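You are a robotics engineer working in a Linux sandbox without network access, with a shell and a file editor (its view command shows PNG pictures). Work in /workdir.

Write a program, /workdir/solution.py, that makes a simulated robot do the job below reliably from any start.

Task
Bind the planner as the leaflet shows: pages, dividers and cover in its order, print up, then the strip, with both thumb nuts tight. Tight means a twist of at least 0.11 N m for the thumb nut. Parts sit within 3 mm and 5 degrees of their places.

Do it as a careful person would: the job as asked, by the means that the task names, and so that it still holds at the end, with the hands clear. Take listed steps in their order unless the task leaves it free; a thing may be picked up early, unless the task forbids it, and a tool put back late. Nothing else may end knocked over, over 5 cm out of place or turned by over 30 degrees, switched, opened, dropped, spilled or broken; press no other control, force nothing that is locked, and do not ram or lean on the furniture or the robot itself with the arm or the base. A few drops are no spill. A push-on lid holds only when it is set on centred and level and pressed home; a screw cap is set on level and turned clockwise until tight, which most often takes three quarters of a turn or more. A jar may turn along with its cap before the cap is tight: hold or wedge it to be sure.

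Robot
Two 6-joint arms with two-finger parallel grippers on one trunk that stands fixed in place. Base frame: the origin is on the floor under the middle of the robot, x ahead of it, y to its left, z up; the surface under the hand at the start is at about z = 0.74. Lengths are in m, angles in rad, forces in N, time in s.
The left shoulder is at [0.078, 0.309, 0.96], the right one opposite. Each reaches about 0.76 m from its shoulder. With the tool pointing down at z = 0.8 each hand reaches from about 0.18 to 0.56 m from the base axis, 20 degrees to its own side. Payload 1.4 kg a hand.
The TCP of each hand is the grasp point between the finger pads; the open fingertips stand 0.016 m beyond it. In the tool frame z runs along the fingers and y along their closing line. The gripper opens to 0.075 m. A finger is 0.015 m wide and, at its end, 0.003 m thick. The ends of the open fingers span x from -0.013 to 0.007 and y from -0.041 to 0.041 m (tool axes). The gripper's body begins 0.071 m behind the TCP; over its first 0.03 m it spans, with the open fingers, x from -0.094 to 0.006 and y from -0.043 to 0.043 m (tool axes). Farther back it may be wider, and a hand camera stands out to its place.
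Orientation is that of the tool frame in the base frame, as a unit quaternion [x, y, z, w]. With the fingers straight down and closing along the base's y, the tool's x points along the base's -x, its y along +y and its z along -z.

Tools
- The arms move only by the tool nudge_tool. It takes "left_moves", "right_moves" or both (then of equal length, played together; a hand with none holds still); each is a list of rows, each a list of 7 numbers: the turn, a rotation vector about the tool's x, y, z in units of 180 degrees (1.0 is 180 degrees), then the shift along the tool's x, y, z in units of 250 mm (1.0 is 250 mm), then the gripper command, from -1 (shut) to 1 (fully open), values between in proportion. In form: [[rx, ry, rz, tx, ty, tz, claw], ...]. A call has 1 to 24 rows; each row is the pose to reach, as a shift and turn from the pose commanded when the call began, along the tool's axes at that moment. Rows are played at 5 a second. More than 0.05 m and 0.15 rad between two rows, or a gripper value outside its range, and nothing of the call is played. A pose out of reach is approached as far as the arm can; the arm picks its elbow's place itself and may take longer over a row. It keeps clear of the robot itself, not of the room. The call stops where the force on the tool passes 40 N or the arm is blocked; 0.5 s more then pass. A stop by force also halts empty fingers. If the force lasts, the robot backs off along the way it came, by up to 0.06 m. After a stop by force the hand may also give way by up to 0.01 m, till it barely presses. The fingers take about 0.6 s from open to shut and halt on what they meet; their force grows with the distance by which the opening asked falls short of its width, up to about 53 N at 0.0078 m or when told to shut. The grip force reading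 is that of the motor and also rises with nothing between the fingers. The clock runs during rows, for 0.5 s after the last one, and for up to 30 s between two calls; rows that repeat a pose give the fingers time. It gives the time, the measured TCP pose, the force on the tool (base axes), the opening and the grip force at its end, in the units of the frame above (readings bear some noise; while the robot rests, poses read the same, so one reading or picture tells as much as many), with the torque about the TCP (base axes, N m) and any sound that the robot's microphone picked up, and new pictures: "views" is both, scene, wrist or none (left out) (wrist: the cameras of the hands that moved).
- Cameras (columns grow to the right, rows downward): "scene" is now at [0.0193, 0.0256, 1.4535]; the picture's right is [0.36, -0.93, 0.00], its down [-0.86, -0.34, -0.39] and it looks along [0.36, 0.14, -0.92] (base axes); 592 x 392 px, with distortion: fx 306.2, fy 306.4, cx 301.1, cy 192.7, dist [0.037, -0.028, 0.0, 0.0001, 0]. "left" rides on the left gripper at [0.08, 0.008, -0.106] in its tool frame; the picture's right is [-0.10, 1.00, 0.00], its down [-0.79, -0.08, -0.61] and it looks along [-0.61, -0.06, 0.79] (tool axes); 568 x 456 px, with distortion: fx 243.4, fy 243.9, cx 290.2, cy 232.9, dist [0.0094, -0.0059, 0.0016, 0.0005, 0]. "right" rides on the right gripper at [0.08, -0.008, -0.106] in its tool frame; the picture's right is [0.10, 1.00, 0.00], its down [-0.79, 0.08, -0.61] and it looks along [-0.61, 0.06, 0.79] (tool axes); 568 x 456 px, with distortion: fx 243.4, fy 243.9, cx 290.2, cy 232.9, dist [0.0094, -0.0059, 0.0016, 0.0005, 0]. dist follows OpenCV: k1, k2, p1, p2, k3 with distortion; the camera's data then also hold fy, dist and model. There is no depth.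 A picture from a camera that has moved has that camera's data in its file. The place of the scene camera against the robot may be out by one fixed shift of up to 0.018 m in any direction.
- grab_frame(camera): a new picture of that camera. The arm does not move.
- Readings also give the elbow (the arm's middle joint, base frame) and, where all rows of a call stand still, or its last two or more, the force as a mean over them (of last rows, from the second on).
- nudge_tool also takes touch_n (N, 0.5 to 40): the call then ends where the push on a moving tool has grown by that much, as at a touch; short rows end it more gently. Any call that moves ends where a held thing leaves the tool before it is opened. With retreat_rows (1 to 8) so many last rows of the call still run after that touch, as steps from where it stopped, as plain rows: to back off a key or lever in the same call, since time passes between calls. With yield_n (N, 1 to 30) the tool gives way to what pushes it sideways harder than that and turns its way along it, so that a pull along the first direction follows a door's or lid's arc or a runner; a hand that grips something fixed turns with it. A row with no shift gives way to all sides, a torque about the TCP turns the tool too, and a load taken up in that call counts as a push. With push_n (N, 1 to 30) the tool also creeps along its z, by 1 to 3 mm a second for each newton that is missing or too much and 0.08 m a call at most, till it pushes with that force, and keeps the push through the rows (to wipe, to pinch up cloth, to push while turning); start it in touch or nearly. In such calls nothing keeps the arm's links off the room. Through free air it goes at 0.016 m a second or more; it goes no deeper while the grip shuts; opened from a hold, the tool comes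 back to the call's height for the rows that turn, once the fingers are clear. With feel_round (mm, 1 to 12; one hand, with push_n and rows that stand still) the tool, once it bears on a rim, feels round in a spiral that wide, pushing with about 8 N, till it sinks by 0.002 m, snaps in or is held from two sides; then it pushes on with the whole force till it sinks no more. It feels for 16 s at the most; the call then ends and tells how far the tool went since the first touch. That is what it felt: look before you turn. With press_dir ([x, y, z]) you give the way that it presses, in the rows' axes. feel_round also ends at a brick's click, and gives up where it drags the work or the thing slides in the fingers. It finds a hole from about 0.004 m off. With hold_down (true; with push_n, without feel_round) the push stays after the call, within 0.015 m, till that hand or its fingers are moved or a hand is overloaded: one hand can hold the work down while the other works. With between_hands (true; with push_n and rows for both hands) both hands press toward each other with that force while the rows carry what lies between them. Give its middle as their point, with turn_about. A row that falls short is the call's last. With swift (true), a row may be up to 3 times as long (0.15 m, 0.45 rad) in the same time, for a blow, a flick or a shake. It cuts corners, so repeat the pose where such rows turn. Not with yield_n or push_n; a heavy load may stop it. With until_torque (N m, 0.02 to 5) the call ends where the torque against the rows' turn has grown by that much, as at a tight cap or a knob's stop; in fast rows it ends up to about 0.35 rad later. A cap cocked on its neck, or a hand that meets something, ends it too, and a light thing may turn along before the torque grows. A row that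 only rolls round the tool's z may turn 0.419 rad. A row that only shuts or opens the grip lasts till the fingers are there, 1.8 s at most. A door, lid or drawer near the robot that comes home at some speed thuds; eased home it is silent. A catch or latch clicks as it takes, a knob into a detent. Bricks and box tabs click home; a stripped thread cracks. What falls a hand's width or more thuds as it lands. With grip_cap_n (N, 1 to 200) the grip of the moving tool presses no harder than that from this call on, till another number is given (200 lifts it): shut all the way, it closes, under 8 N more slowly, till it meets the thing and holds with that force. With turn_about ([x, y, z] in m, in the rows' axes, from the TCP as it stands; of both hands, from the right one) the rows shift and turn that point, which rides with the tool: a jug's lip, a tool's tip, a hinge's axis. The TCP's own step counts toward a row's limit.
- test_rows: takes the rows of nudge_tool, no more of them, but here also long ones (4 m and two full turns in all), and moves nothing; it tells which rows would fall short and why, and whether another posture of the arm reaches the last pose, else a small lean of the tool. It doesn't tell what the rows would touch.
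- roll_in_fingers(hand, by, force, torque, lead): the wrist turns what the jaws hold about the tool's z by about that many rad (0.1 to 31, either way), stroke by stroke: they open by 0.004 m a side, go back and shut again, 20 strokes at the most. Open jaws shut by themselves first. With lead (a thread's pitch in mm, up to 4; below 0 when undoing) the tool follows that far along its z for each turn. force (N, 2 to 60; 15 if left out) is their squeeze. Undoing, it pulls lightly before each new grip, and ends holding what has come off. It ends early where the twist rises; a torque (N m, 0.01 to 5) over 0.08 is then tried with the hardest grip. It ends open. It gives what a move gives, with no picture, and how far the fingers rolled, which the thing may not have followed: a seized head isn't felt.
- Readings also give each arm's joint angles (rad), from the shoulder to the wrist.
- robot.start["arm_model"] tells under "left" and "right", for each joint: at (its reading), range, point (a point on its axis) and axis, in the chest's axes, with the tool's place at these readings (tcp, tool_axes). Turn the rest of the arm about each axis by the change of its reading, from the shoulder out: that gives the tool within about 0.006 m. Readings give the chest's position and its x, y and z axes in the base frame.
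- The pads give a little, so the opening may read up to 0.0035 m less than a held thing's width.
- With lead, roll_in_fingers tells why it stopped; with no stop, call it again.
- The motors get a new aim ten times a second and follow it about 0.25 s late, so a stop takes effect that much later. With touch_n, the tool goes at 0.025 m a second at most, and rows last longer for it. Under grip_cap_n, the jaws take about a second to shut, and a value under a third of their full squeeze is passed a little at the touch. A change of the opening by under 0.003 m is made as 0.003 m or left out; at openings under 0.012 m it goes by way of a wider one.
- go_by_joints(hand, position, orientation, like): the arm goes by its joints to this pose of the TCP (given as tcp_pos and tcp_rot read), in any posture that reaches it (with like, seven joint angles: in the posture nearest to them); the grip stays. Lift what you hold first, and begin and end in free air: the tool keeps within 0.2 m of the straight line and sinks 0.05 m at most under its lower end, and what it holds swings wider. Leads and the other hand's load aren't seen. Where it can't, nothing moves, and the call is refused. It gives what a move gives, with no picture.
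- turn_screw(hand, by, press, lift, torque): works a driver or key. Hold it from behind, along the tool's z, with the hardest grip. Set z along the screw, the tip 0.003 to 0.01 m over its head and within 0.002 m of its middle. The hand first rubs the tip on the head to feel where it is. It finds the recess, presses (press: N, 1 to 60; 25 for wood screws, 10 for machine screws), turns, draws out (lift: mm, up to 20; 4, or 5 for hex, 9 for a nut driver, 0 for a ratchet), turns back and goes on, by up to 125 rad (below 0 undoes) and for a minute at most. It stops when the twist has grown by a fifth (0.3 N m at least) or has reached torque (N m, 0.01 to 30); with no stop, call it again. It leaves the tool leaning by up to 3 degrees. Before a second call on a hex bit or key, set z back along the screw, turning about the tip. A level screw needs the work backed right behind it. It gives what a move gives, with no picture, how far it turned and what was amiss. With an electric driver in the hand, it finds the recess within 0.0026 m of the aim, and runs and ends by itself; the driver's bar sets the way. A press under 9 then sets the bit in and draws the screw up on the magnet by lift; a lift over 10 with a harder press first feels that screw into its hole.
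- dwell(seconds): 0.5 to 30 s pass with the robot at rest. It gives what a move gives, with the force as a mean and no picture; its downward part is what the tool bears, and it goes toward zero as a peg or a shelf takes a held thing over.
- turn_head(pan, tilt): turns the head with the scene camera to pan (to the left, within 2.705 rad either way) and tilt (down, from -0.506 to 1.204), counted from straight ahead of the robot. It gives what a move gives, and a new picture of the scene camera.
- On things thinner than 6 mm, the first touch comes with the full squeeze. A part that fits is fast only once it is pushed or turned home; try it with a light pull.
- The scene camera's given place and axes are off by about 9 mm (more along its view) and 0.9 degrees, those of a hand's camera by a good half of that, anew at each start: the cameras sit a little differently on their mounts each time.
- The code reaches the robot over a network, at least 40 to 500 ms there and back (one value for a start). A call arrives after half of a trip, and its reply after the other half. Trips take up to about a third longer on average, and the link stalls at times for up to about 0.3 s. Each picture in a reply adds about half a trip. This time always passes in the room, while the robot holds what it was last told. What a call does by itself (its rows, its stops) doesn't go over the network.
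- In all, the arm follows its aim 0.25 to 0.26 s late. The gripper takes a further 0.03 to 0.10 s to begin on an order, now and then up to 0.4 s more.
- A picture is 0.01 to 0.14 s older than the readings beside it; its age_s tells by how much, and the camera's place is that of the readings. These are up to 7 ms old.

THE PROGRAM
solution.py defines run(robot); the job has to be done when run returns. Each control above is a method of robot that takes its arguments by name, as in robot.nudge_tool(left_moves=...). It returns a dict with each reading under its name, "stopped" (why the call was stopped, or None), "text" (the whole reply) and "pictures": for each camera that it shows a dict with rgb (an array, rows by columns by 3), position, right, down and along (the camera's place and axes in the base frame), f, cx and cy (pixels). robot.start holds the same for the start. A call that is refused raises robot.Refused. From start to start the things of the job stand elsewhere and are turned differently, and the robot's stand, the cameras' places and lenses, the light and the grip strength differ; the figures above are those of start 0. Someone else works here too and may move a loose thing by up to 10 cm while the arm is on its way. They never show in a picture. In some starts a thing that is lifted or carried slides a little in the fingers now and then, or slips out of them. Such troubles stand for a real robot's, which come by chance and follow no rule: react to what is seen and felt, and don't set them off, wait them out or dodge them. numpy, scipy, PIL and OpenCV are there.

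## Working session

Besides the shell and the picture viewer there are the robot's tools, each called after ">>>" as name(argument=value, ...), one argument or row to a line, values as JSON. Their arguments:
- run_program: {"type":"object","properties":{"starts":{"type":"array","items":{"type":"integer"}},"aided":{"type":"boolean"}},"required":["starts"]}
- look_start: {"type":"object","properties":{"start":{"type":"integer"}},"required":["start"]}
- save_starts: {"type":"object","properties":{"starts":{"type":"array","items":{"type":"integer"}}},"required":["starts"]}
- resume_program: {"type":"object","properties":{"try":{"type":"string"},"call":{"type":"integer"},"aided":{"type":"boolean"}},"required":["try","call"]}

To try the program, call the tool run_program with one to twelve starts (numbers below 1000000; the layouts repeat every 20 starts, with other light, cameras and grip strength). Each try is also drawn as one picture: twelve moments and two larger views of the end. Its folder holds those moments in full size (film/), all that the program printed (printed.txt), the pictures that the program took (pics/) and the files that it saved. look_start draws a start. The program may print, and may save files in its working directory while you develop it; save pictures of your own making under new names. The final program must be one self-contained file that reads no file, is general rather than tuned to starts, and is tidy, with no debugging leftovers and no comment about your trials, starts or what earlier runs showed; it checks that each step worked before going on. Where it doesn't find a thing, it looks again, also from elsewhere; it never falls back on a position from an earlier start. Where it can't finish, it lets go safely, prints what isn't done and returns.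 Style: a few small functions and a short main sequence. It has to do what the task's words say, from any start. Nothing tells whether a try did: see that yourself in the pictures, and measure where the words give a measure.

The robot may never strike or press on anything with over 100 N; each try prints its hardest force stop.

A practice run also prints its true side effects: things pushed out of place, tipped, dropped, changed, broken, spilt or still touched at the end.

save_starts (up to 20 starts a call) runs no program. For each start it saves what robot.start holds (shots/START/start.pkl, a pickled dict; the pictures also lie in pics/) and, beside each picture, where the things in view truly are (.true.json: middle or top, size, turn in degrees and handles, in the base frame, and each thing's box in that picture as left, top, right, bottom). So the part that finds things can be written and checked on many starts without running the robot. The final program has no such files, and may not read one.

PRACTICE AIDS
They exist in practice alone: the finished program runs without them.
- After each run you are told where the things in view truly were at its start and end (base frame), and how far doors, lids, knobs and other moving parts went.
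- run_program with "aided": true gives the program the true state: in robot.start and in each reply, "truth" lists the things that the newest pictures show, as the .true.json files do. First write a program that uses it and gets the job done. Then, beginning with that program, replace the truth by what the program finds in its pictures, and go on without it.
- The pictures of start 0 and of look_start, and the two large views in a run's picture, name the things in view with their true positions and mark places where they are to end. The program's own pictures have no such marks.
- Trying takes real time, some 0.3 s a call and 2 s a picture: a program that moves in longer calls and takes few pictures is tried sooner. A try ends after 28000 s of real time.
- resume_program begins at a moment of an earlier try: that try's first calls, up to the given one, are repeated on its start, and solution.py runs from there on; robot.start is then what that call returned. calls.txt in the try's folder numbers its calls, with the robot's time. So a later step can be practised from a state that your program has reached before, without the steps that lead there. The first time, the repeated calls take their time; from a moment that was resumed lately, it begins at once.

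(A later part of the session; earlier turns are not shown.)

```bash
cd /workdir && cat src/10_head.py src/20_vision.py
```

```text
"""Binds the post-bound planner: threads pages, dividers, cover and strip on the posts and screws the nuts tight.

Poses are 4x4 matrices in the base frame. A part's frame lies in the middle of its top face, x along its
length and y toward its holes. A hand's frame has the tool's axes and lies between the fingertips.
"""
import functools
import itertools
from dataclasses import dataclass

import cv2
import numpy as np
from scipy.ndimage import gaussian_filter1d
from scipy.optimize import least_squares
from scipy.spatial.transform import Rotation

TABLE = 0.74
TRAY, RAILS = TABLE + 0.004, TABLE + 0.012
FAR_EDGE = 0.66
POST_TOP = TABLE + 0.0475
CLEAR = POST_TOP + 0.018
HOLE_X, HOLE_Y, HOLE_RADIUS = 0.052, 0.018, 0.003
NUT_HEIGHT, NUT_RADIUS, CHAMFER = 0.0135, 0.00968, 0.00155
OPEN, FULL_GRIP = 0.075, 55

# Colours against the white cloth: log(red / green), log(blue / green), log(brightness).
TINTS = {
    "pale green": (-0.26, -0.18, 0.0), "green": (-0.57, -0.46, -0.35),
    "pale yellow": (0.05, -0.44, 0.1), "yellow": (0.15, -1.15, 0.05),
    "pale pink": (0.27, 0.12, 0.05), "pink": (0.62, 0.23, -0.08),
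    "purple": (0.18, 0.36, -0.1), "brown": (0.27, -0.29, -0.65), "wood": (0.27, -0.52, -0.25),
    "white": (0.0, 0.0, 0.0), "grey": (0.0, 0.02, -0.8),
}


@dataclass(eq=False)
class Part:
    name: str
    tint: str
    thick: float
    length: float = 0.150
    width: float = 0.056
    corner: float = 0.004
    hole_y: float = HOLE_Y
    post: float = 0.0
    turned: float = 0.0
    printed: bool = False
    on_posts: bool = False
    tight: bool = False
    pose: np.ndarray = None

    @property
    def round(self):
        return self.length == self.width


PLANNER = Part("planner", "purple", 0.05)


class Trouble(Exception):
    """A step did not work out and may be tried again."""


class Missing(Exception):
    """Something that the job needs is not to be had."""


# ---------------------------------------------------------------- geometry

def turn(vector):
    return cv2.Rodrigues(np.array(vector, float))[0]


def turn_of(matrix):
    return Rotation.from_matrix(matrix[:3, :3]).as_rotvec()


def frame(position=(0, 0, 0), axes=None):
    pose = np.eye(4)
    pose[:3, 3] = position
    if axes is not None:
        pose[:3, :3] = axes
    return pose


def inverse(pose):
    return frame(-pose[:3, :3].T @ pose[:3, 3], pose[:3, :3].T)


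def step_of(numbers):
    """The pose given by a shift and a rotation vector."""
    return frame(numbers[:3], turn(numbers[3:6]))


def numbers_of(pose):
    return np.r_[pose[:3, 3], turn_of(pose)]


def apply(pose, points):
    return np.asarray(points) @ pose[:3, :3].T + pose[:3, 3]


def flat(x, y, z, yaw):
    return frame((x, y, z), turn((0, 0, yaw)))


def yaw_of(pose):
    return np.arctan2(pose[1, 0], pose[0, 0])


def tilt_of(pose):
    return np.arccos(min(1.0, abs(pose[2, 2])))


def levelled(pose, z=None):
    return flat(pose[0, 3], pose[1, 3], pose[2, 3] if z is None else z, yaw_of(pose))


def raised(pose, height):
    return frame((0, 0, height)) @ pose


def apart(a, b):
    return np.linalg.norm(a[:2, 3] - b[:2, 3])


def between(a, b, share):
    swing = turn(share * turn_of(b[:3, :3] @ a[:3, :3].T))
    return frame(a[:3, 3] + share * (b[:3, 3] - a[:3, 3]), swing @ a[:3, :3])


def wrap(angle):
    return (angle + np.pi) % (2 * np.pi) - np.pi


def squared_up(axes):
    return Rotation.from_matrix(np.array(axes, float).T).as_matrix()


HALF_TURN = flat(0, 0, 0, np.pi)
JOINTS = [0, 1, 3, 4, 5, 6]


def same_way_round(pose, other):
    return pose if abs(wrap(yaw_of(pose) - yaw_of(other))) < np.pi / 2 else pose @ HALF_TURN


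class Chain:
    """Kinematics of one arm: a turret, three joints in an upright plane, a sideways lean and a roll."""

    def __init__(self, model, chest):
        self.at = np.array(model["at"])[JOINTS]
        self.low, self.high = np.array(model["range"])[JOINTS].T
        self.points = np.array(model["point"])[JOINTS] + chest
        self.axes = np.array([a / np.linalg.norm(a) for a in np.array(model["axis"])[JOINTS]])
        self.home = frame(np.array(model["tcp"]) + chest, squared_up(model["tool_axes"]))
        p = self.points
        wrist = p[5] + self.axes[5] * ((p[4] - p[5]) @ self.axes[5])
        self.wrist = apply(inverse(self.home), wrist)
        self.links = np.linalg.norm([(p[1] - p[0]) * (1, 1, 0), p[2] - p[1], p[3] - p[2], wrist - p[3]], axis=1)
        self.zero = self.angles(self.home)
        self.signs = np.array([np.sign(self.angles(self.forward(self.at + 0.05 * e)) - self.zero) @ e
                               for e in np.eye(6)])

    def forward(self, joints):
        pose = np.eye(4)
        for point, axis, angle in zip(self.points, self.axes, joints - self.at):
            swing = turn(axis * angle)
            pose = pose @ frame(point - swing @ point, swing)
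        return pose @ self.home

    def angles(self, pose):
        offset, upper, fore, last = self.links
        wrist = apply(pose, self.wrist)
        dx, dy = wrist[:2] - self.points[0, :2]
        turret = np.arctan2(dy, dx)
        axes = turn((0, 0, -turret)) @ pose[:3, :3]
        dip = np.arctan2(axes[0, 2], axes[2, 2]) % (2 * np.pi)
        across = np.array([np.cos(dip), 0, -np.sin(dip)]) @ axes
        out = np.hypot(dx, dy) - offset - last * np.sin(dip)
        up = wrist[2] - self.points[1, 2] - last * np.cos(dip)
        bend = np.arccos(np.clip((out ** 2 + up ** 2 - upper ** 2 - fore ** 2) / (2 * upper * fore), -1, 1))
        shoulder = np.arctan2(out, up) - np.arctan2(fore * np.sin(bend), upper + fore * np.cos(bend))
        lean = np.arcsin(np.clip(axes[1, 2], -1, 1))
        return np.array([turret, shoulder, bend, dip - shoulder - bend, lean, np.arctan2(across[1], across[0])])

    def backward(self, pose):
        return self.at + self.signs * (self.angles(pose) - self.zero)

    def room(self, joints):
        """How far (rad) the nearest joint is from its stop, or the elbow from being nearly straight."""
        bend = self.zero[2] + joints[2] - self.at[2]
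        return min((joints - self.low).min(), (self.high - joints).min(), 0.5 * (bend - 0.15))


# ---------------------------------------------------------------- pictures

def camera_pose(shot):
    return frame(shot["position"], squared_up([shot["right"], shot["down"], shot["along"]]))


class Picture:
    """One picture with the camera's pose, its colours and the pixels that are hidden by the hand."""

    def __init__(self, shot, pose, white=None):
        self.rgb, self.pose = shot["rgb"].astype(np.float32), pose
        self.focal, self.middle = np.array([shot["f"], shot["fy"]]), np.array([shot["cx"], shot["cy"]])
        self.lens = np.array(shot["dist"], float)
        self.free = np.ones(self.rgb.shape[:2], np.float32)
        self.white = white

    def project(self, points):
        p = apply(inverse(self.pose), points)
        depth = np.maximum(p[..., 2], 1e-3)
        x, y = p[..., 0] / depth, p[..., 1] / depth
        k1, k2, p1, p2, k3 = self.lens
        r = np.minimum(x * x + y * y, 2.5)
        gain = 1 + r * (k1 + r * (k2 + r * k3))
        bent = [x * gain + 2 * p1 * x * y + p2 * (r + 2 * x * x), y * gain + p1 * (r + 2 * y * y) + 2 * p2 * x * y]
        return np.stack(bent, -1) * self.focal + self.middle

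    def hide(self, corners, margin=3):
        ahead = corners[apply(inverse(self.pose), corners)[:, 2] > 0.01]
        if len(ahead):
            hull = cv2.convexHull(np.clip(self.project(ahead), -3000, 3000).round().astype(np.int32))
            cv2.fillConvexPoly(self.free, hull, 0)
            cv2.polylines(self.free, [hull], True, 0, 2 * margin)

    def find_white(self):
        """The colour of the table cloth in this picture."""
        pixels = self.project(grid(np.array([0.45, 0.15]), 0.6, 0.005, TABLE) * (0.35, 1, 1) + (0.3, 0, 0))
        rgb = sample(self.rgb, pixels)[sample(self.free, pixels) > 0.9]
        rgb = rgb[rgb.max(1) < 250]
        return np.median(rgb[rgb.min(1) >= np.percentile(rgb.min(1), 80)], 0)

    def tints(self):
        log = np.log(cv2.GaussianBlur(self.rgb, (0, 0), 0.7) / np.float32(self.white) + 0.03)
        return np.dstack([log[..., 0] - log[..., 1], log[..., 2] - log[..., 1], log.max(2)])

    def odds(self):
        weights = np.float32((25, 25, 5))
        seen, known = self.tints.reshape(-1, 3) * weights, np.float32(list(TINTS.values())) * weights
        squares = (known ** 2).sum(1)[:, None] - 2 * known @ seen.T + np.einsum("ij,ij->i", seen, seen)
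        odds = np.exp(-np.sqrt(np.clip(squares, 0, 900)))
        return dict(zip(TINTS, (odds / (odds.sum(0) + 1e-5)).reshape(-1, *self.free.shape)))

    def likeness(self, tint):
        """For each pixel, from 0 to 1, how much it looks like that tint rather than any other."""
        if tint == "brass":
            return np.clip(-0.7 - 2 * self.tints[..., 1], 0, 1)
        if tint != "wood":
            return self.odds[tint]
        brownish, light = self.odds["wood"] + self.odds["brown"], self.tints[..., 2]
        around = (cv2.blur(brownish * light, (71, 71)) + 0.3 * TINTS["brown"][2]) / (cv2.blur(brownish, (71, 71)) + 0.3)
        return brownish * np.clip(0.1 + 3.5 * (light - around), 0.2, 1)


def sample(image, pixels):
    places = np.clip(pixels, -9, 2000).astype(np.float32).reshape(len(pixels), -1, 2)
    return cv2.remap(image, places, None, cv2.INTER_LINEAR).reshape(pixels.shape[:-1] + image.shape[2:])


def grid(middle, radius, spacing, z):
    ticks = np.arange(-radius, radius, spacing)
    x, y = np.meshgrid(middle[0] + ticks, middle[1] + ticks)
    return np.dstack([x, y, np.full_like(x, z)])


def beyond(part, pose, points):
    """How far the points lie outside the part's outline; below zero inside it."""
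    local = abs(apply(inverse(pose), points)[..., :2]) - (part.length / 2, part.width / 2) + part.corner
    return np.linalg.norm(np.maximum(local, 0), axis=-1) + np.minimum(local.max(-1), 0) - part.corner


@functools.cache
def outline_kernel(part, yaw, spacing):
    """Weights that add up a part's face and take off the band around it."""
    half = int((part.length / 2 + 0.017) / spacing)
    outside = beyond(part, flat(0, 0, 0, yaw), grid((spacing / 2,) * 2, (half + 0.5) * spacing - 1e-6, spacing, 0))
    face, band = outside < 0, (outside > 0.002) & (outside < 0.010)
    return np.float32(face / face.sum() - band / band.sum())


def find_shapes(picture, part, middle, radius, z, count=1):
    """The best places (score, level pose) for the part's outline within a radius; either way round."""
    spacing = 0.0025 if radius < 0.15 or part.width < 0.03 else 0.005
    points = grid(middle, radius + 0.09, spacing, z)
    pixels = picture.project(points)
    evidence = (sample(picture.likeness(part.tint), pixels) - 0.5) * sample(picture.free, pixels)
    yaws = np.radians(np.arange(0, 180, 180 if part.round else 4))
    scores = np.array([cv2.filter2D(evidence, -1, outline_kernel(part, yaw, spacing), borderType=cv2.BORDER_CONSTANT)
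                       for yaw in yaws])
    best, yaws = scores.max(0), yaws[scores.argmax(0)]
    best[(np.linalg.norm(points[..., :2] - middle, axis=2) > radius) | (points[..., 0] > FAR_EDGE)] = -1
    found = []
    for _ in range(count):
        at = np.unravel_index(best.argmax(), best.shape)
        found.append((float(best[at]), flat(*points[at], yaws[at])))
        best[np.linalg.norm(points - points[at], axis=2) < 0.05] = -1
    return found


def rim(part):
    """Points on the edge of the part's top face, and the outward direction at each."""
    if part.round:
        return part.corner * circle(40) - (0, 0, CHAMFER), circle(40)
    x, y = part.length / 2 - part.corner, part.width / 2 - part.corner
    rows = [(u, s * y, 0, s) for s in (1, -1) for u in np.linspace(-x, x, 40)]
    rows += [(s * x, v, s, 0) for s in (1, -1) for v in np.linspace(-y, y, int(part.width / 0.0025))]
    rows += [(s * x, t * y, s * np.cos(a), t * np.sin(a))
             for s in (1, -1) for t in (1, -1) for a in (0.3, 0.65, 0.95, 1.3)]
    rows = np.array(rows)
    normals = np.c_[rows[:, 2:], np.zeros(len(rows))]
    return np.c_[rows[:, :2], np.zeros(len(rows))] + part.corner * normals, normals


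def holes(part):
    return np.zeros((1, 3)) if part.round else np.array([(s * HOLE_X, part.hole_y, 0) for s in (-1, 1)])


def circle(count):
    angles = np.arange(count) * 2 * np.pi / count
    return np.c_[np.cos(angles), np.sin(angles), np.zeros(count)]


def hole_rims(part):
    ring = circle(16)
    return np.vstack([hole + HOLE_RADIUS * ring for hole in holes(part)]), np.vstack([-ring, -ring])


def facing(picture, pose, points, normals):
    return ((apply(inverse(pose), picture.pose[:3, 3]) - points) * normals).sum(1) > 0


def find_edges(picture, image, pose, points, normals, reach):
    """Looks across each edge point for the steepest change nearby; gives its pixel, direction and strength."""
    pixels = picture.project(apply(pose, points))
    tangent = picture.project(apply(pose, points + 1e-3 * np.cross((0, 0, 1), normals))) - pixels
    tangent /= np.linalg.norm(tangent, axis=1)[:, None] + 1e-9
    out = tangent[:, ::-1] * (1, -1)
    out *= np.sign(((picture.project(apply(pose, points + 1e-3 * normals)) - pixels) * out).sum(1))[:, None]
    ticks = np.arange(-reach - 2, reach + 2.01, 0.25)
    line = pixels[:, None] + ticks[:, None] * out[:, None]
    profile = sum(sample(image, line + k * tangent[:, None]) for k in (-0.7, 0, 0.7)) / 3
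    slope = 4 * gaussian_filter1d(profile, 2.0, axis=1, order=1)
    steep = np.linalg.norm(slope, axis=2) if slope.ndim == 3 else np.maximum(-slope, 0)
    steep *= sample(picture.free, line) > 0.99
    peak = (steep >= np.roll(steep, 1, 1)) & (steep > np.roll(steep, -1, 1)) & (abs(ticks) <= reach)
    k = np.clip((steep * peak * np.exp(-(ticks / reach) ** 2)).argmax(1), 1, len(ticks) - 2)
    before, here, after = (steep[np.arange(len(k)), k + d] for d in (-1, 0, 1))
    shift = ticks[k] + 0.25 * np.clip(0.5 * (before - after) / np.minimum(before - 2 * here + after, -1e-6), -1, 1)
    seen = sample(picture.free, pixels) > 0.99
    return pixels + shift[:, None] * out, out, here * (before > 0) * (after > 0) * peak.any(1) * seen


def settle(picture, pose, expected, spread, points, pixels, out, weights, slack):
    """The pose that puts the points on the found edges, held toward the expected pose within the spread."""
    def misses(p):
        return ((picture.project(apply(p, points)) - pixels) * out).sum(1)

    for _ in range(5):
        miss = misses(pose)
        slopes = np.array([misses(pose @ step_of(1e-5 * e)) - miss for e in np.eye(6)]).T / 1e-5
        trust = weights / (1 + (miss / slack) ** 2) / (0.6 + slack) ** 2
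        pull = numbers_of(inverse(pose) @ expected) / np.square(spread)
        normal = slopes.T @ (slopes * trust[:, None]) + np.diag(1 / np.square(spread))
        pose = pose @ step_of(np.linalg.solve(normal, pull - slopes.T @ (trust * miss)))
    return pose, misses(pose)


def spreads(side, height, tilt, yaw):
    return np.array([side, side, height, tilt, tilt, yaw])


def fit_colour(picture, part, expected, spread, reaches, flank):
    """Fits the outline to the patch of the part's colour, which takes in that much of the sides in view."""
    pose, likeness = expected, picture.likeness(part.tint)
    points, normals = rim(part)
    for reach in reaches:
        shape = points - np.outer(facing(picture, pose, points, normals), (0, 0, flank))
        pixels, out, strength = find_edges(picture, likeness, pose, shape, normals, reach)
        pose, _ = settle(picture, pose, expected, spread, shape, pixels, out, 1.0 * (strength > 0.06), reach / 4)
    return pose


def fit_edges(picture, part, pose, expected, spread):
    """Refines the pose on the top face's edges. Gives it with the share of seen edge points that agree."""
    points, normals = rim(part)
    if not part.on_posts:
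        points, normals = (np.vstack(pair) for pair in zip((points, normals), hole_rims(part)))
    for reach in (2.5, 1.5):
        top, foot = (picture.project(apply(pose, points - (0, 0, z))) for z in (0, part.thick))
        pixels, out, _ = find_edges(picture, picture.rgb, pose, points, normals, reach)
        flank = facing(picture, pose, points, normals) * abs(((foot - top) * out).sum(1))
        shape = points - np.outer((flank > 0) & (flank < 2.5), (0, 0, part.thick / 2))
        pixels, out, strength = find_edges(picture, picture.rgb, pose, shape, normals, reach)
        weights = (strength > 4) / (1 + np.minimum(flank, 2))
        pose, miss = settle(picture, pose, expected, spread, shape, pixels, out, weights, 0.35)
    seen = sample(picture.free, top) > 0.99
    return pose, ((abs(miss) < 0.8) & (strength > 4)).sum() / max(seen.sum(), 20)


def fit_nut(picture, nut, expected, reaches):
    """Fits the upright nut to its patch of brass, then to the two edges of its chamfer."""
    rough = fit_colour(picture, nut, expected, spreads(0.01, 0.0002, 0.001, 0.001), reaches, nut.thick - CHAMFER)
    spread, (shoulder, normals) = spreads(0.01, 0.003 if nut.on_posts else 0.0002, 0.001, 0.001), rim(nut)
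    points, normals = np.vstack([(nut.corner - CHAMFER) * normals, shoulder]), np.vstack([normals, normals])
    fits = []
    for pose in [expected, rough] + [frame(CHAMFER * way) @ rough for way in circle(6)]:
        for reach in (1.5, 1.2):
            pixels, out, strength = find_edges(picture, picture.rgb, pose, points, normals, reach)
            pose, miss = settle(picture, pose, expected, spread, points, pixels, out, 1.0 * (strength > 4), 0.5)
        fits.append((np.sqrt(strength) * (strength > 4) * (abs(miss) < 0.8), pose))
    agreement, pose = max(fits, key=lambda fit: fit[0].sum())
    seen = sample(picture.free, picture.project(apply(pose, points))).sum()
    brass = sample(picture.likeness(nut.tint), picture.project(apply(pose, points * (0.5, 0.5, 0)))).mean()
    return pose, min(1.0, 1.5 * brass, 1.2 * np.count_nonzero(agreement) / max(seen, 40))


def fit_part(picture, part, expected, spread, reaches=(20, 12, 6, 3)):
    """The part's pose near the expected one, and the share of its edge that agrees with the picture."""
    if part.round:
        return fit_nut(picture, part, expected, reaches)
    fits = []
    for flank in (part.thick, 0.0, 0.01):
        start = fit_colour(picture, part, expected, spread, reaches, flank)
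        fits.append(fit_edges(picture, part, start, expected, spread))
        if fits[-1][1] > 0.93:
            break
    return max(fits, key=lambda fit: fit[1])


def face_colours(picture, part, pose):
    face = grid((0, 0), 0.5, 0.02, 0) * (part.length - 0.02, part.width - 0.008, 0)
    pixels = picture.project(apply(pose, face))
    return sample(picture.rgb, pixels)[sample(picture.free, pixels) > 0.99]


def shows_print(picture, part, pose):
    """Whether there is white print on the part's face."""
    rgb = face_colours(picture, part, pose)
    rgb = rgb / np.median(rgb, 0)
    return np.mean((rgb[:, 1] > 1.2 * rgb[:, 2]) & (rgb[:, 2] > 0.95)) > 0.04


def hole_marks(picture, part, pose):
    """How clearly the holes, or the posts that stand in them, show where the pose puts them."""
    if part.on_posts:
        spots = np.array([hole + (0, 0, z) for hole in holes(part) for z in np.linspace(0.002, 0.03, 6)])
        brass = np.clip(-0.2 - 2 * picture.tints[..., 1], 0, 1) * picture.free
        return sample(brass, picture.project(apply(pose, spots))).mean()
    face = np.median(face_colours(picture, part, pose), 0)
    spots = holes(part)[:, None] + np.vstack([0.0008 * circle(8), 0.006 * circle(8)])
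    pixels = picture.project(apply(pose, spots))
    odd = np.linalg.norm(sample(picture.rgb, pixels) - face, axis=2) / np.linalg.norm(face)
    return np.mean((odd[:, :8].mean(1) - odd[:, 8:].mean(1)) * sample(picture.free, pixels).min(1))


def box(pose, part, grow=0.0):
    """The corners of the part at that pose."""
    halves = (part.length / 2 + grow, part.width / 2 + grow)
    return apply(pose, [(x * halves[0], y * halves[1], z) for x in (1, -1) for y in (1, -1) for z in (0, -part.thick)])


def finger_corners(side, opening):
    """The corners of one finger in the hand's frame."""
    rows = [(0.006, 0, 0), (0.006, 0.003, 0), (-0.004, 0, 0), (-0.004, 0.003, 0), (-0.05, 0, -0.048),
            (-0.09, 0, -0.08), (0.006, 0, -0.085), (0.006, 0.032, -0.072), (-0.05, 0.032, -0.072)]
    return (np.array(rows) + (0, opening / 2, 0)) * (1, side, 1)


PALM = np.array([(x, y, z) for x in (0.008, -0.094) for y in (0.075, -0.075) for z in (-0.082, -0.125)])


def find_tip(brightest, near):
    """The pixel of a dark fingertip that points up in the picture."""
    left, top = (near - 24).astype(int)
    patch = cv2.resize(brightest[top:top + 56, left:left + 48], None, fx=4, fy=4, interpolation=cv2.INTER_CUBIC)
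    finger, ground = np.percentile(patch[-40:], 15), np.percentile(patch[:100], 50)
    _, labels = cv2.connectedComponents(np.uint8(patch < 0.5 * (finger + ground)))
    rows, columns = np.nonzero(labels == np.bincount(labels[-1][labels[-1] > 0], minlength=2).argmax())
    return (np.array([columns[rows < rows.min() + 5].mean(), rows.min()]) + 0.5) / 4 - 0.5 + (left, top)
```

```bash
cd /workdir && cat src/30_arm.py src/40_find.py
```

```text
# ---------------------------------------------------------------- arms

TIP = frame((0, 0, 0.016))
WRIST = np.array((-0.04, 0, -0.073))
TIP_MARKS = np.array([(0.0053, y, -0.0007) for y in (-0.0398, 0.0398)])
LEADS = np.array([(-7, -25, -17, -12, -12.5, -9), (7, 20, 13, 9.5, 12.5, 9)]) / 1000
PLAY = np.array([0.003, 0.0015, 0.0003, 0.0008, 0.0014, 0.001])
ENOUGH, AMPLE = 0.04, 0.25


def pointing(yaw, pitch=0.0, roll=0.0):
    """A hand that points down, its camera behind it as seen along the yaw, leaning forward by the pitch."""
    return frame(axes=turn((0, 0, yaw)) @ turn((roll, 0, 0)) @ turn((0, np.pi - pitch, 0)))


class Arm:
    """One arm: what its readings truly mean, and moves that allow for the friction and play in its joints."""

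    def __init__(self, robot, side):
        start = robot.start
        self.robot, self.side = robot, side
        self.chain = Chain(start["arm_model"][side], np.array(start["chest position"]))
        self.offsets, self.heading, self.slack, self.joints = np.zeros((4, 6))
        self.trim = np.zeros_like(LEADS)
        self.base, self.white, self.claw, self.load, self.grasp = np.eye(4), None, OPEN, None, None
        self.stopped, self.caution = "", 0.0
        self.read(start)
        self.eye = self.mount = inverse(self.hand_at(self.joints)) @ camera_pose(start["pictures"][side])
        self.rest()

    def read(self, reply):
        axes = Rotation.from_quat(reply[self.side + "_tcp_rot"]).as_matrix()
        self.note_joints(self.chain.backward(frame(reply[self.side + "_tcp_pos"], axes)))
        self.reply, self.opening = reply, reply[self.side + "_opening"]

    def note_joints(self, joints):
        self.slack = np.clip(self.slack + joints - self.joints, -PLAY, PLAY)
        self.joints = joints

    def hand_at(self, joints):
        return self.base @ self.chain.forward(joints + self.offsets) @ TIP

    def joints_for(self, hand):
        return self.chain.backward(inverse(self.base) @ hand @ inverse(TIP)) - self.offsets

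    @property
    def hand(self):
        return self.hand_at(self.joints - self.slack)

    @property
    def carried(self):
        return self.hand @ inverse(self.grasp)

    def polar(self, point):
        """Bearing and distance of a point from the arm's first axis."""
        x, y = point[:2] - self.chain.points[0, :2]
        return np.arctan2(y, x), np.hypot(x, y)

    def spot(self, bearing, distance, z):
        return np.r_[self.chain.points[0, :2] + distance * np.array([np.cos(bearing), np.sin(bearing)]), z]

    def room(self, hand):
        """How far (rad) the pose is from the joints' stops and from bringing the hand or its camera to the body."""
        joints = self.joints_for(hand)
        room = self.chain.room(joints)
        if room < 0 or hand[0, 3] > 0.36:
            return room
        tip = self.chain.forward(joints) @ TIP
        camera, wrist = (tip @ self.mount)[:3, 3], apply(tip, WRIST)
        gaps = [max(abs(camera) - (0.195, 0.46, 0.868)), self.polar(camera)[1] - 0.08,
                max(abs(wrist) - (0.238, 0.488, 0.895)), self.polar(tip[:3, 3])[1] - 0.175]
        return min(room, 10 * (min(gaps) - self.caution))

    def ease(self, hand):
        """The room at the pose and on the way up from it; more than ample counts as ample."""
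        room = min(self.room(hand), AMPLE)
        return room if room < 0 else min(room, self.room(raised(hand, max(0.01, CLEAR - hand[2, 3]))))

    def placing(self, part, pose, grasp):
        """The hand's pose that puts the part there with that grasp; a round part is turned to suit the arm."""
        if part.round:
            pose = flat(*pose[:3, 3], self.polar(pose[:3, 3])[0] / 2 - yaw_of(grasp @ pointing(0)))
        return pose @ grasp

    def rest(self):
        """Makes the present pose the aim, after a call that has left the aim unknown."""
        tool = self.chain.forward(self.joints)
        like = self.reply[self.side + "_joint angles"]
        try:
            self.read(self.robot.go_by_joints(hand=self.side, position=tool[:3, 3].tolist(), like=like,
                                              orientation=Rotation.from_matrix(tool[:3, :3]).as_quat().tolist()))
        except self.robot.Refused:
            pass
        self.aim, self.heading = tool, np.zeros(6)

    def play(self, aims, passing=None, **options):
        """Sends the aims to the arm, with rows in between where they lie far apart. Tells whether all were reached."""
        rows = []
        for a, b in zip([self.aim] + aims, aims):
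            step = numbers_of(inverse(a) @ b)
            count = int(max(np.linalg.norm(step[:3]) / 0.048, np.linalg.norm(step[3:]) / 0.145)) + 1
            rows += [between(a, b, (k + 1) / count) for k in range(count)]
        for first in range(0, len(rows), 24):
            steps = [numbers_of(inverse(self.aim) @ row) for row in rows[first:first + 24]]
            moves = [[*map(float, s[3:] / np.pi), *map(float, s[:3] / 0.25), 2 * self.claw / OPEN - 1] for s in steps]
            reply = self.robot.nudge_tool(**{self.side + "_moves": moves}, **options)
            if passing is not None and first + 24 >= len(rows):
                for joints in passing:
                    self.note_joints(joints)
            self.read(reply)
            self.aim, self.stopped = rows[first + len(steps) - 1], reply["stopped"] or ""
            self.caution = min(self.caution + 0.004 * ("robot's body" in reply["text"]), 0.016)
            if reply["stopped"] or "out of reach" in reply["text"]:
                self.rest()
                return False
        return True

    def aim_for(self, motors, heading):
        """The aim that brings the joints there: ahead of each by what its friction holds back on that heading."""
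        load = np.clip(self.polar(self.chain.forward(motors)[:3, 3])[1] / 0.4, 0.6, 1.15)
        down, up = LEADS * (1, load, 1, 1, 1, 1) + self.trim
        return self.chain.forward(motors + (up + down + heading * (up - down)) / 2)

    def follow(self, path, hold=4, learn=0.5, **options):
        """Moves through the joint angles and learns from how closely the joints arrive."""
        aims, motors, slack = [], [self.joints], self.slack
        for joints in path:
            slack = np.where(abs(joints + slack - motors[-1]) > 3e-4, np.sign(joints + slack - motors[-1]) * PLAY, slack)
            motors.append(joints + slack)
            change = motors[-1] - motors[-2]
            self.heading = np.where(abs(change) > 3e-4, np.sign(change), self.heading)
            if not aims:
                aims.append(self.aim_for(motors[0], 0.8 * self.heading))
            aims.append(self.aim_for(motors[-1], self.heading))
        done = self.play(aims + aims[-1:] * hold, passing=motors[:-2] if len(motors) > 5 else None, **options)
        if done and hold > 2:
            lesson = learn * np.clip(motors[-1] - self.joints, -0.008, 0.008)
            self.trim = np.clip(self.trim + lesson * [self.heading < 0, self.heading > 0], -0.015, 0.015)
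        return done

    def line(self, start, target, step):
        """Joint angles on the way round the arm's foot to the target, closer together toward the end."""
        ends = []
        for hand in (start, target):
            (bearing, distance), yaw = self.polar(hand[:3, 3]), yaw_of(hand @ pointing(0))
            lean = turn_of(flat(0, 0, 0, -yaw) @ hand @ pointing(0))
            ends.append(np.r_[bearing, distance, hand[2, 3], bearing + wrap(yaw - bearing), lean])
        change = ends[1] - ends[0]
        span = max(np.linalg.norm(change[:3] * (ends[0][1], 1, 1)) / step, np.linalg.norm(change[3:]) / 0.11, 1e-6)
        left = [k for k in [*np.arange(int(span) + 1, 0, -1) - 0.2, 0.4, 0.2, 0.08] if k < span - 0.05]
        ways = [ends[1] - change * k / span for k in left + [0]]
        return [self.joints_for(frame(self.spot(*w[:3]), turn((0, 0, w[3])) @ turn(w[4:])) @ pointing(0)) for w in ways]

    def move(self, *targets, step=0.03, **options):
        """Moves the hand through the targets."""
        legs = zip((self.hand,) + targets, targets)
        return self.follow([joints for start, target in legs for joints in self.line(start, target, step)], **options)

    def travel(self, target, **options):
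        """Goes up clear of the posts, across and down to the target."""
        here = self.hand
        over = [raised(hand, CLEAR - hand[2, 3]) for hand in (here, target) if hand[2, 3] < CLEAR]
        near = apart(here, target) < 0.025 and np.linalg.norm(turn_of(inverse(here) @ target)) < 0.2
        return self.move(*([] if near else over), target, **options)

    def home_in(self, target):
        """Comes down on the target with every joint in motion, which ends most closely where it is meant to."""
        joints = self.joints_for(target)
        back = self.joints_for(raised(target, 0.015)) - joints
        back = np.where(back < -1e-4, -1, 1) * np.maximum(abs(back), 0.018)
        self.move(self.hand_at(joints + back), hold=1)
        return self.follow([joints + share * back for share in (0.7, 0.45, 0.25, 0.1, 0)])

    def park(self):
        bearing = 0.7 if self.side == "left" else -0.7
        target = frame(self.spot(bearing, 0.28, 0.95)) @ pointing(bearing)
        if np.linalg.norm((self.hand - target)[:3, 3]) > 0.03:
            self.travel(target, hold=1, step=0.04)

    def relax(self):
        """Takes the lead off the joints, so that they do not creep on."""
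        self.heading = np.zeros(6)
        self.play([self.aim_for(self.joints, self.heading)])

    def grip(self, opening, **options):
        self.claw = opening
        self.play([self.aim] * 3, **options)

    def look(self):
        """A new picture of the hand's camera, with the hand itself masked."""
        shot = self.robot.grab_frame(camera=self.side)["pictures"][self.side]
        picture = Picture(shot, self.hand @ self.eye, self.white)
        for corners in (finger_corners(1, self.opening), finger_corners(-1, self.opening), PALM):
            picture.hide(apply(self.hand, corners))
        return picture

    def view(self, point, height, yaw=0.0, pitch=0.1, roll=0.0):
        """A pose in reach from which the camera, that high over the point, sees it clear of the fingers; or None."""
        for share, more in itertools.product((1, 0.5, 0), (0, 0.12, -0.12, 0.25, -0.25, 0.4, 0.55)):
            axes = pointing(self.polar(point)[0] + share * yaw, min(pitch + more, 0.7), roll)[:3, :3]
            ray = axes @ (-0.25, 0, 1)
            hand = frame(point + ray * height / ray[2] - axes @ self.eye[:3, 3], axes)
            hand[2, 3] = max(hand[2, 3], CLEAR)
            if self.room(hand) > 0.08:
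                return hand
        return None


def fit_arm(arm, views, tips, lens, height):
    """Fits the joints' offsets and the camera's place so that all views agree on one level part at that height."""
    def use(x):
        arm.offsets, arm.eye, arm.base = np.r_[0, x[:5]], arm.mount @ step_of(x[5:11]), frame((0, 0, x[11]))

    def misses(x):
        use(x)
        lens.pose, spot = arm.eye, inverse(flat(x[12], x[13], height, x[14]))
        errors = [numbers_of(spot @ arm.hand_at(joints) @ arm.eye @ seen) for joints, seen in views]
        errors = np.ravel(errors / spreads(0.0007, 0.0007, 0.006, 0.0025))
        errors = np.r_[errors, [] if tips is None else (lens.project(TIP_MARKS) - tips).ravel() / 0.4]
        return np.r_[np.arcsinh(errors / 2) * 2, x[:12] / np.repeat([0.04, 0.006, 0.01, 0.003], [5, 3, 3, 1])]

    last = arm.hand_at(views[-1][0]) @ arm.eye @ views[-1][1]
    use(least_squares(misses, np.r_[np.zeros(12), last[:2, 3], yaw_of(last)], x_scale=0.01).x)
    drift = np.mean([(arm.hand_at(joints) - arm.chain.forward(joints) @ TIP)[:2, 3] for joints, _ in views], 0)
    arm.base[:2, 3] = -drift


VIEWS = [(0.21, 0, 0.15, 0), (0.24, 0.6, 0.0, 0.15), (0.17, 1.1, 0.35, -0.2), (0.19, 0.4, 0.5, 0.25),
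         (0.17, 0, -0.1, -0.25), (0.25, -0.3, 0.45, -0.1), (0.18, -1.1, 0.1, 0.25), (0.21, -0.7, 0.4, -0.25),
         (0.16, -0.2, 0.25, 0.1), (0.19, 0.3, 0.1, -0.1)]


def calibrate(arm, part):
    """Looks at one resting part from many sides to learn where the hand and its camera truly are."""
    views, brightest, height = [], 0, part.pose[2, 3]
    for above, yaw, pitch, roll in VIEWS:
        middle = part.pose[:3, 3]
        hand = arm.view(middle, above, yaw, pitch, roll)
        if hand is None or not arm.move(hand):
            continue
        picture = arm.look()
        brightest = np.maximum(brightest, picture.rgb.max(2))
        _, rough = find_shapes(picture, part, middle[:2], 0.12, height)[0]
        pose, share = fit_part(picture, part, same_way_round(rough, part.pose), spreads(0.01, 0.01, 0.06, 0.1))
        note('cal', share=share, pose=pose)
        if share > 0.8:
            views.append((arm.joints - arm.slack, inverse(picture.pose) @ pose))
            fit_arm(arm, views, None, picture, height)
            part.pose = levelled(arm.hand @ arm.eye @ views[-1][1], height)
    if len(views) < 4:
        return False
    picture.pose = arm.eye
    tips = np.array([find_tip(brightest, near) for near in picture.project(TIP_MARKS)])
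    fit_arm(arm, views, tips, picture, height)
    note('calibrated', side=arm.side, views=len(views), offsets=arm.offsets, base=arm.base, eye=arm.eye)
    return True


# ---------------------------------------------------------------- finding things

LOOKOUTS = {"left": [(0.29, 0.5), (0.49, 0.5), (0.49, 0.22), (0.29, 0.22)],
            "right": [(0.29, -0.22), (0.49, -0.22), (0.49, 0.02), (0.29, 0.02)]}


class Bench:
    """The two arms and what is known about the things on the table."""

    def __init__(self, robot):
        self.arms = [Arm(robot, side) for side in LOOKOUTS]
        colours = ("green", "yellow", "pink")
        self.blocks = [Part(colour + " pages", "pale " + colour, 0.008) for colour in colours]
        self.dividers = [Part(colour + " divider", colour, 0.002) for colour in colours]
        self.sheets = [*itertools.chain(*zip(self.blocks, self.dividers)), Part("front cover", "purple", 0.002, printed=True),
                       Part("strip", "wood", 0.005, width=0.018, hole_y=0.0)]
        self.nuts = [Part("thumb nut", "brass", NUT_HEIGHT, 0.02, 0.02, NUT_RADIUS, 0.0, post)
                     for post in (-HOLE_X, HOLE_X)]
        self.bound = [Part("back cover", "purple", 0.0025, on_posts=True)]
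        self.trays, self.vacant = [], []

    def loose(self):
        return [part for part in self.sheets + self.nuts if not part.on_posts]

    def top(self):
        """The topmost sheet on the posts; its pose stands for the whole planner."""
        return self.bound[-1]

    def planner(self):
        """The planner with all that is on it, as a block that reaches up to the posts' tips."""
        top = self.top()
        PLANNER.pose = levelled(top.pose @ frame((0, top.hole_y - HOLE_Y, 0)), POST_TOP + 0.008)
        return PLANNER

    def level(self, part):
        """The height at which the part's top face is looked for."""
        if part in self.bound:
            return TABLE + sum(under.thick for under in self.bound[:self.bound.index(part) + 1])
        return part.pose[2, 3] if part.on_posts else part.thick + (TABLE + 0.002 if part.round else RAILS)

    def use(self, arm):
        for other in self.arms:
            if other is not arm:
                other.park()
        return arm


def matches(picture, part, middle, radius, z, count=1):
    """Where the part may lie within the radius, best first, as (quality, pose)."""
    found = []
    for score, pose in find_shapes(picture, part, middle[:2], radius, z, count):
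        if score < 0.33:
            break
        if part.round:
            pose, share = fit_nut(picture, part, pose, (6, 3))
            found.append((share * (score - 0.1), pose))
            continue
        pose, share = fit_part(picture, part, pose, spreads(0.01, 0.008, 0.03, 0.05), reaches=(10, 5, 3))
        if share < 0.5 or part.tint == "purple" and shows_print(picture, part, pose) != part.printed:
            continue
        if part.on_posts and part.name != "back cover":
            found.append((min(1.0, 1.4 * share) * score, same_way_round(pose, part.pose)))
            continue
        marks, pose = max(((hole_marks(picture, part, p), p) for p in (pose, pose @ HALF_TURN)), key=lambda m: m[0])
        found.append((share * score * np.clip(0.5 + 4 * marks, 0.5, 1), pose))
    return sorted([match for match in found if match[0] > 0.3], key=lambda match: -match[0])


def survey(bench, shift=0.0):
    """Pictures of the whole table, taken by both hands from above."""
    pictures = []
    for arm in bench.arms:
        for x, y in LOOKOUTS[bench.use(arm).side]:
            hand = arm.view(np.array((x + shift, y + shift, TABLE)), 0.31, 8 * shift, 0.1 + 0.15 * (x > 0.4))
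            if hand is not None:
                arm.travel(hand, step=0.04)
                pictures.append(arm.look())
    return pictures


def hints(bench, pictures, part):
    """The distinct places where the pictures seem to show the part, best first."""
    found, places = [], []
    for picture in pictures:
        ray = picture.pose[:3, :3] @ (0, -0.3, 1)
        middle = picture.pose[:3, 3] + ray * (TABLE - picture.pose[2, 3]) / ray[2]
        found += matches(picture, part, middle, 0.26, bench.level(part), 2 + part.round)
    for _, pose in sorted(found, key=lambda match: -match[0]):
        if all(apart(pose, place) > 0.03 for place in places):
            places.append(pose)
    note('hints', name=part.name, found=found)
    return places


def inspect(bench, part, hint, arm=None):
    """Takes a close look at the place. Tells whether the part is there or nearby, and notes its pose."""
    arm = bench.use(arm or min(bench.arms, key=lambda a: a.polar(hint[:3, 3])[1]))
    for _ in range(2):
        hand = arm.view(hint[:3, 3], 0.19)
        if hand is None:
            return False
        arm.travel(hand)
        picture = arm.look()
        if part.width < 0.03 and not part.on_posts:
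            picture.hide(box(bench.planner().pose, PLANNER))
        found = [pose for quality, pose in matches(picture, part, hint[:3, 3], 0.12, bench.level(part), 2) if quality > 0.4]
        note('inspect', name=part.name, side=arm.side, hint=hint, found=found)
        if not found:
            return False
        part.pose = min(found, key=lambda pose: apart(pose, hint))
        if apart(part.pose, hint) < 0.03:
            break
        hint = part.pose
    return True


def locate(bench, part, arm=None):
    """Looks for the part where it was, then all over the table, then from other sides."""
    if part.pose is not None and inspect(bench, part, part.pose, arm):
        return
    for shift in (0.0, 0.05, -0.05):
        if any(inspect(bench, part, hint) for hint in hints(bench, survey(bench, shift), part)[:4]):
            return
    raise Missing(f"the {part.name} was not found")


def calibrate_on(bench, arm, parts):
    """Calibrates the arm on whichever of the parts it sees best."""
    for bearing in (0.4, 0.0, 0.8, -0.4):
        middle = bench.use(arm).spot(bearing, 0.35, TABLE)
        arm.travel(arm.view(middle, 0.33), step=0.04)
        picture = arm.look()
        picture.white = picture.find_white()
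        found = [(quality - 2 * abs(arm.polar(pose[:3, 3])[1] - 0.36), part, pose) for part in parts
                 for quality, pose in matches(picture, part, middle, 0.25, bench.level(part)) if quality > 0.45]
        if found:
            _, part, pose = max(found, key=lambda match: match[0])
            part.pose, arm.white = levelled(pose, bench.level(part)), picture.white
            if calibrate(arm, part):
                return
    raise Missing(f"the {arm.side} hand's camera could not be calibrated")


def take_stock(bench):
    """Calibrates both arms and finds the parts and their trays."""
    for arm, parts in zip(bench.arms, (bench.blocks, bench.dividers)):
        calibrate_on(bench, arm, parts)
    pictures = survey(bench)
    for part in bench.bound + bench.sheets:
        part.pose = next(iter(hints(bench, pictures, part)), None)
    for nut, pose in zip(bench.nuts, hints(bench, pictures, bench.nuts[0])):
        nut.pose = pose
    for part in bench.bound + bench.sheets + bench.nuts:
        if part.pose is None:
            locate(bench, part)
    for parts in (bench.blocks, bench.dividers):
        x, y, yaw = np.median([(*part.pose[:2, 3], yaw_of(part.pose)) for part in parts], 0)
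        bench.trays.append(Part("tray", "grey", 0.012, 0.3, 0.28, pose=flat(x, y, RAILS, yaw) @ frame((0.056, 0, 0))))
```

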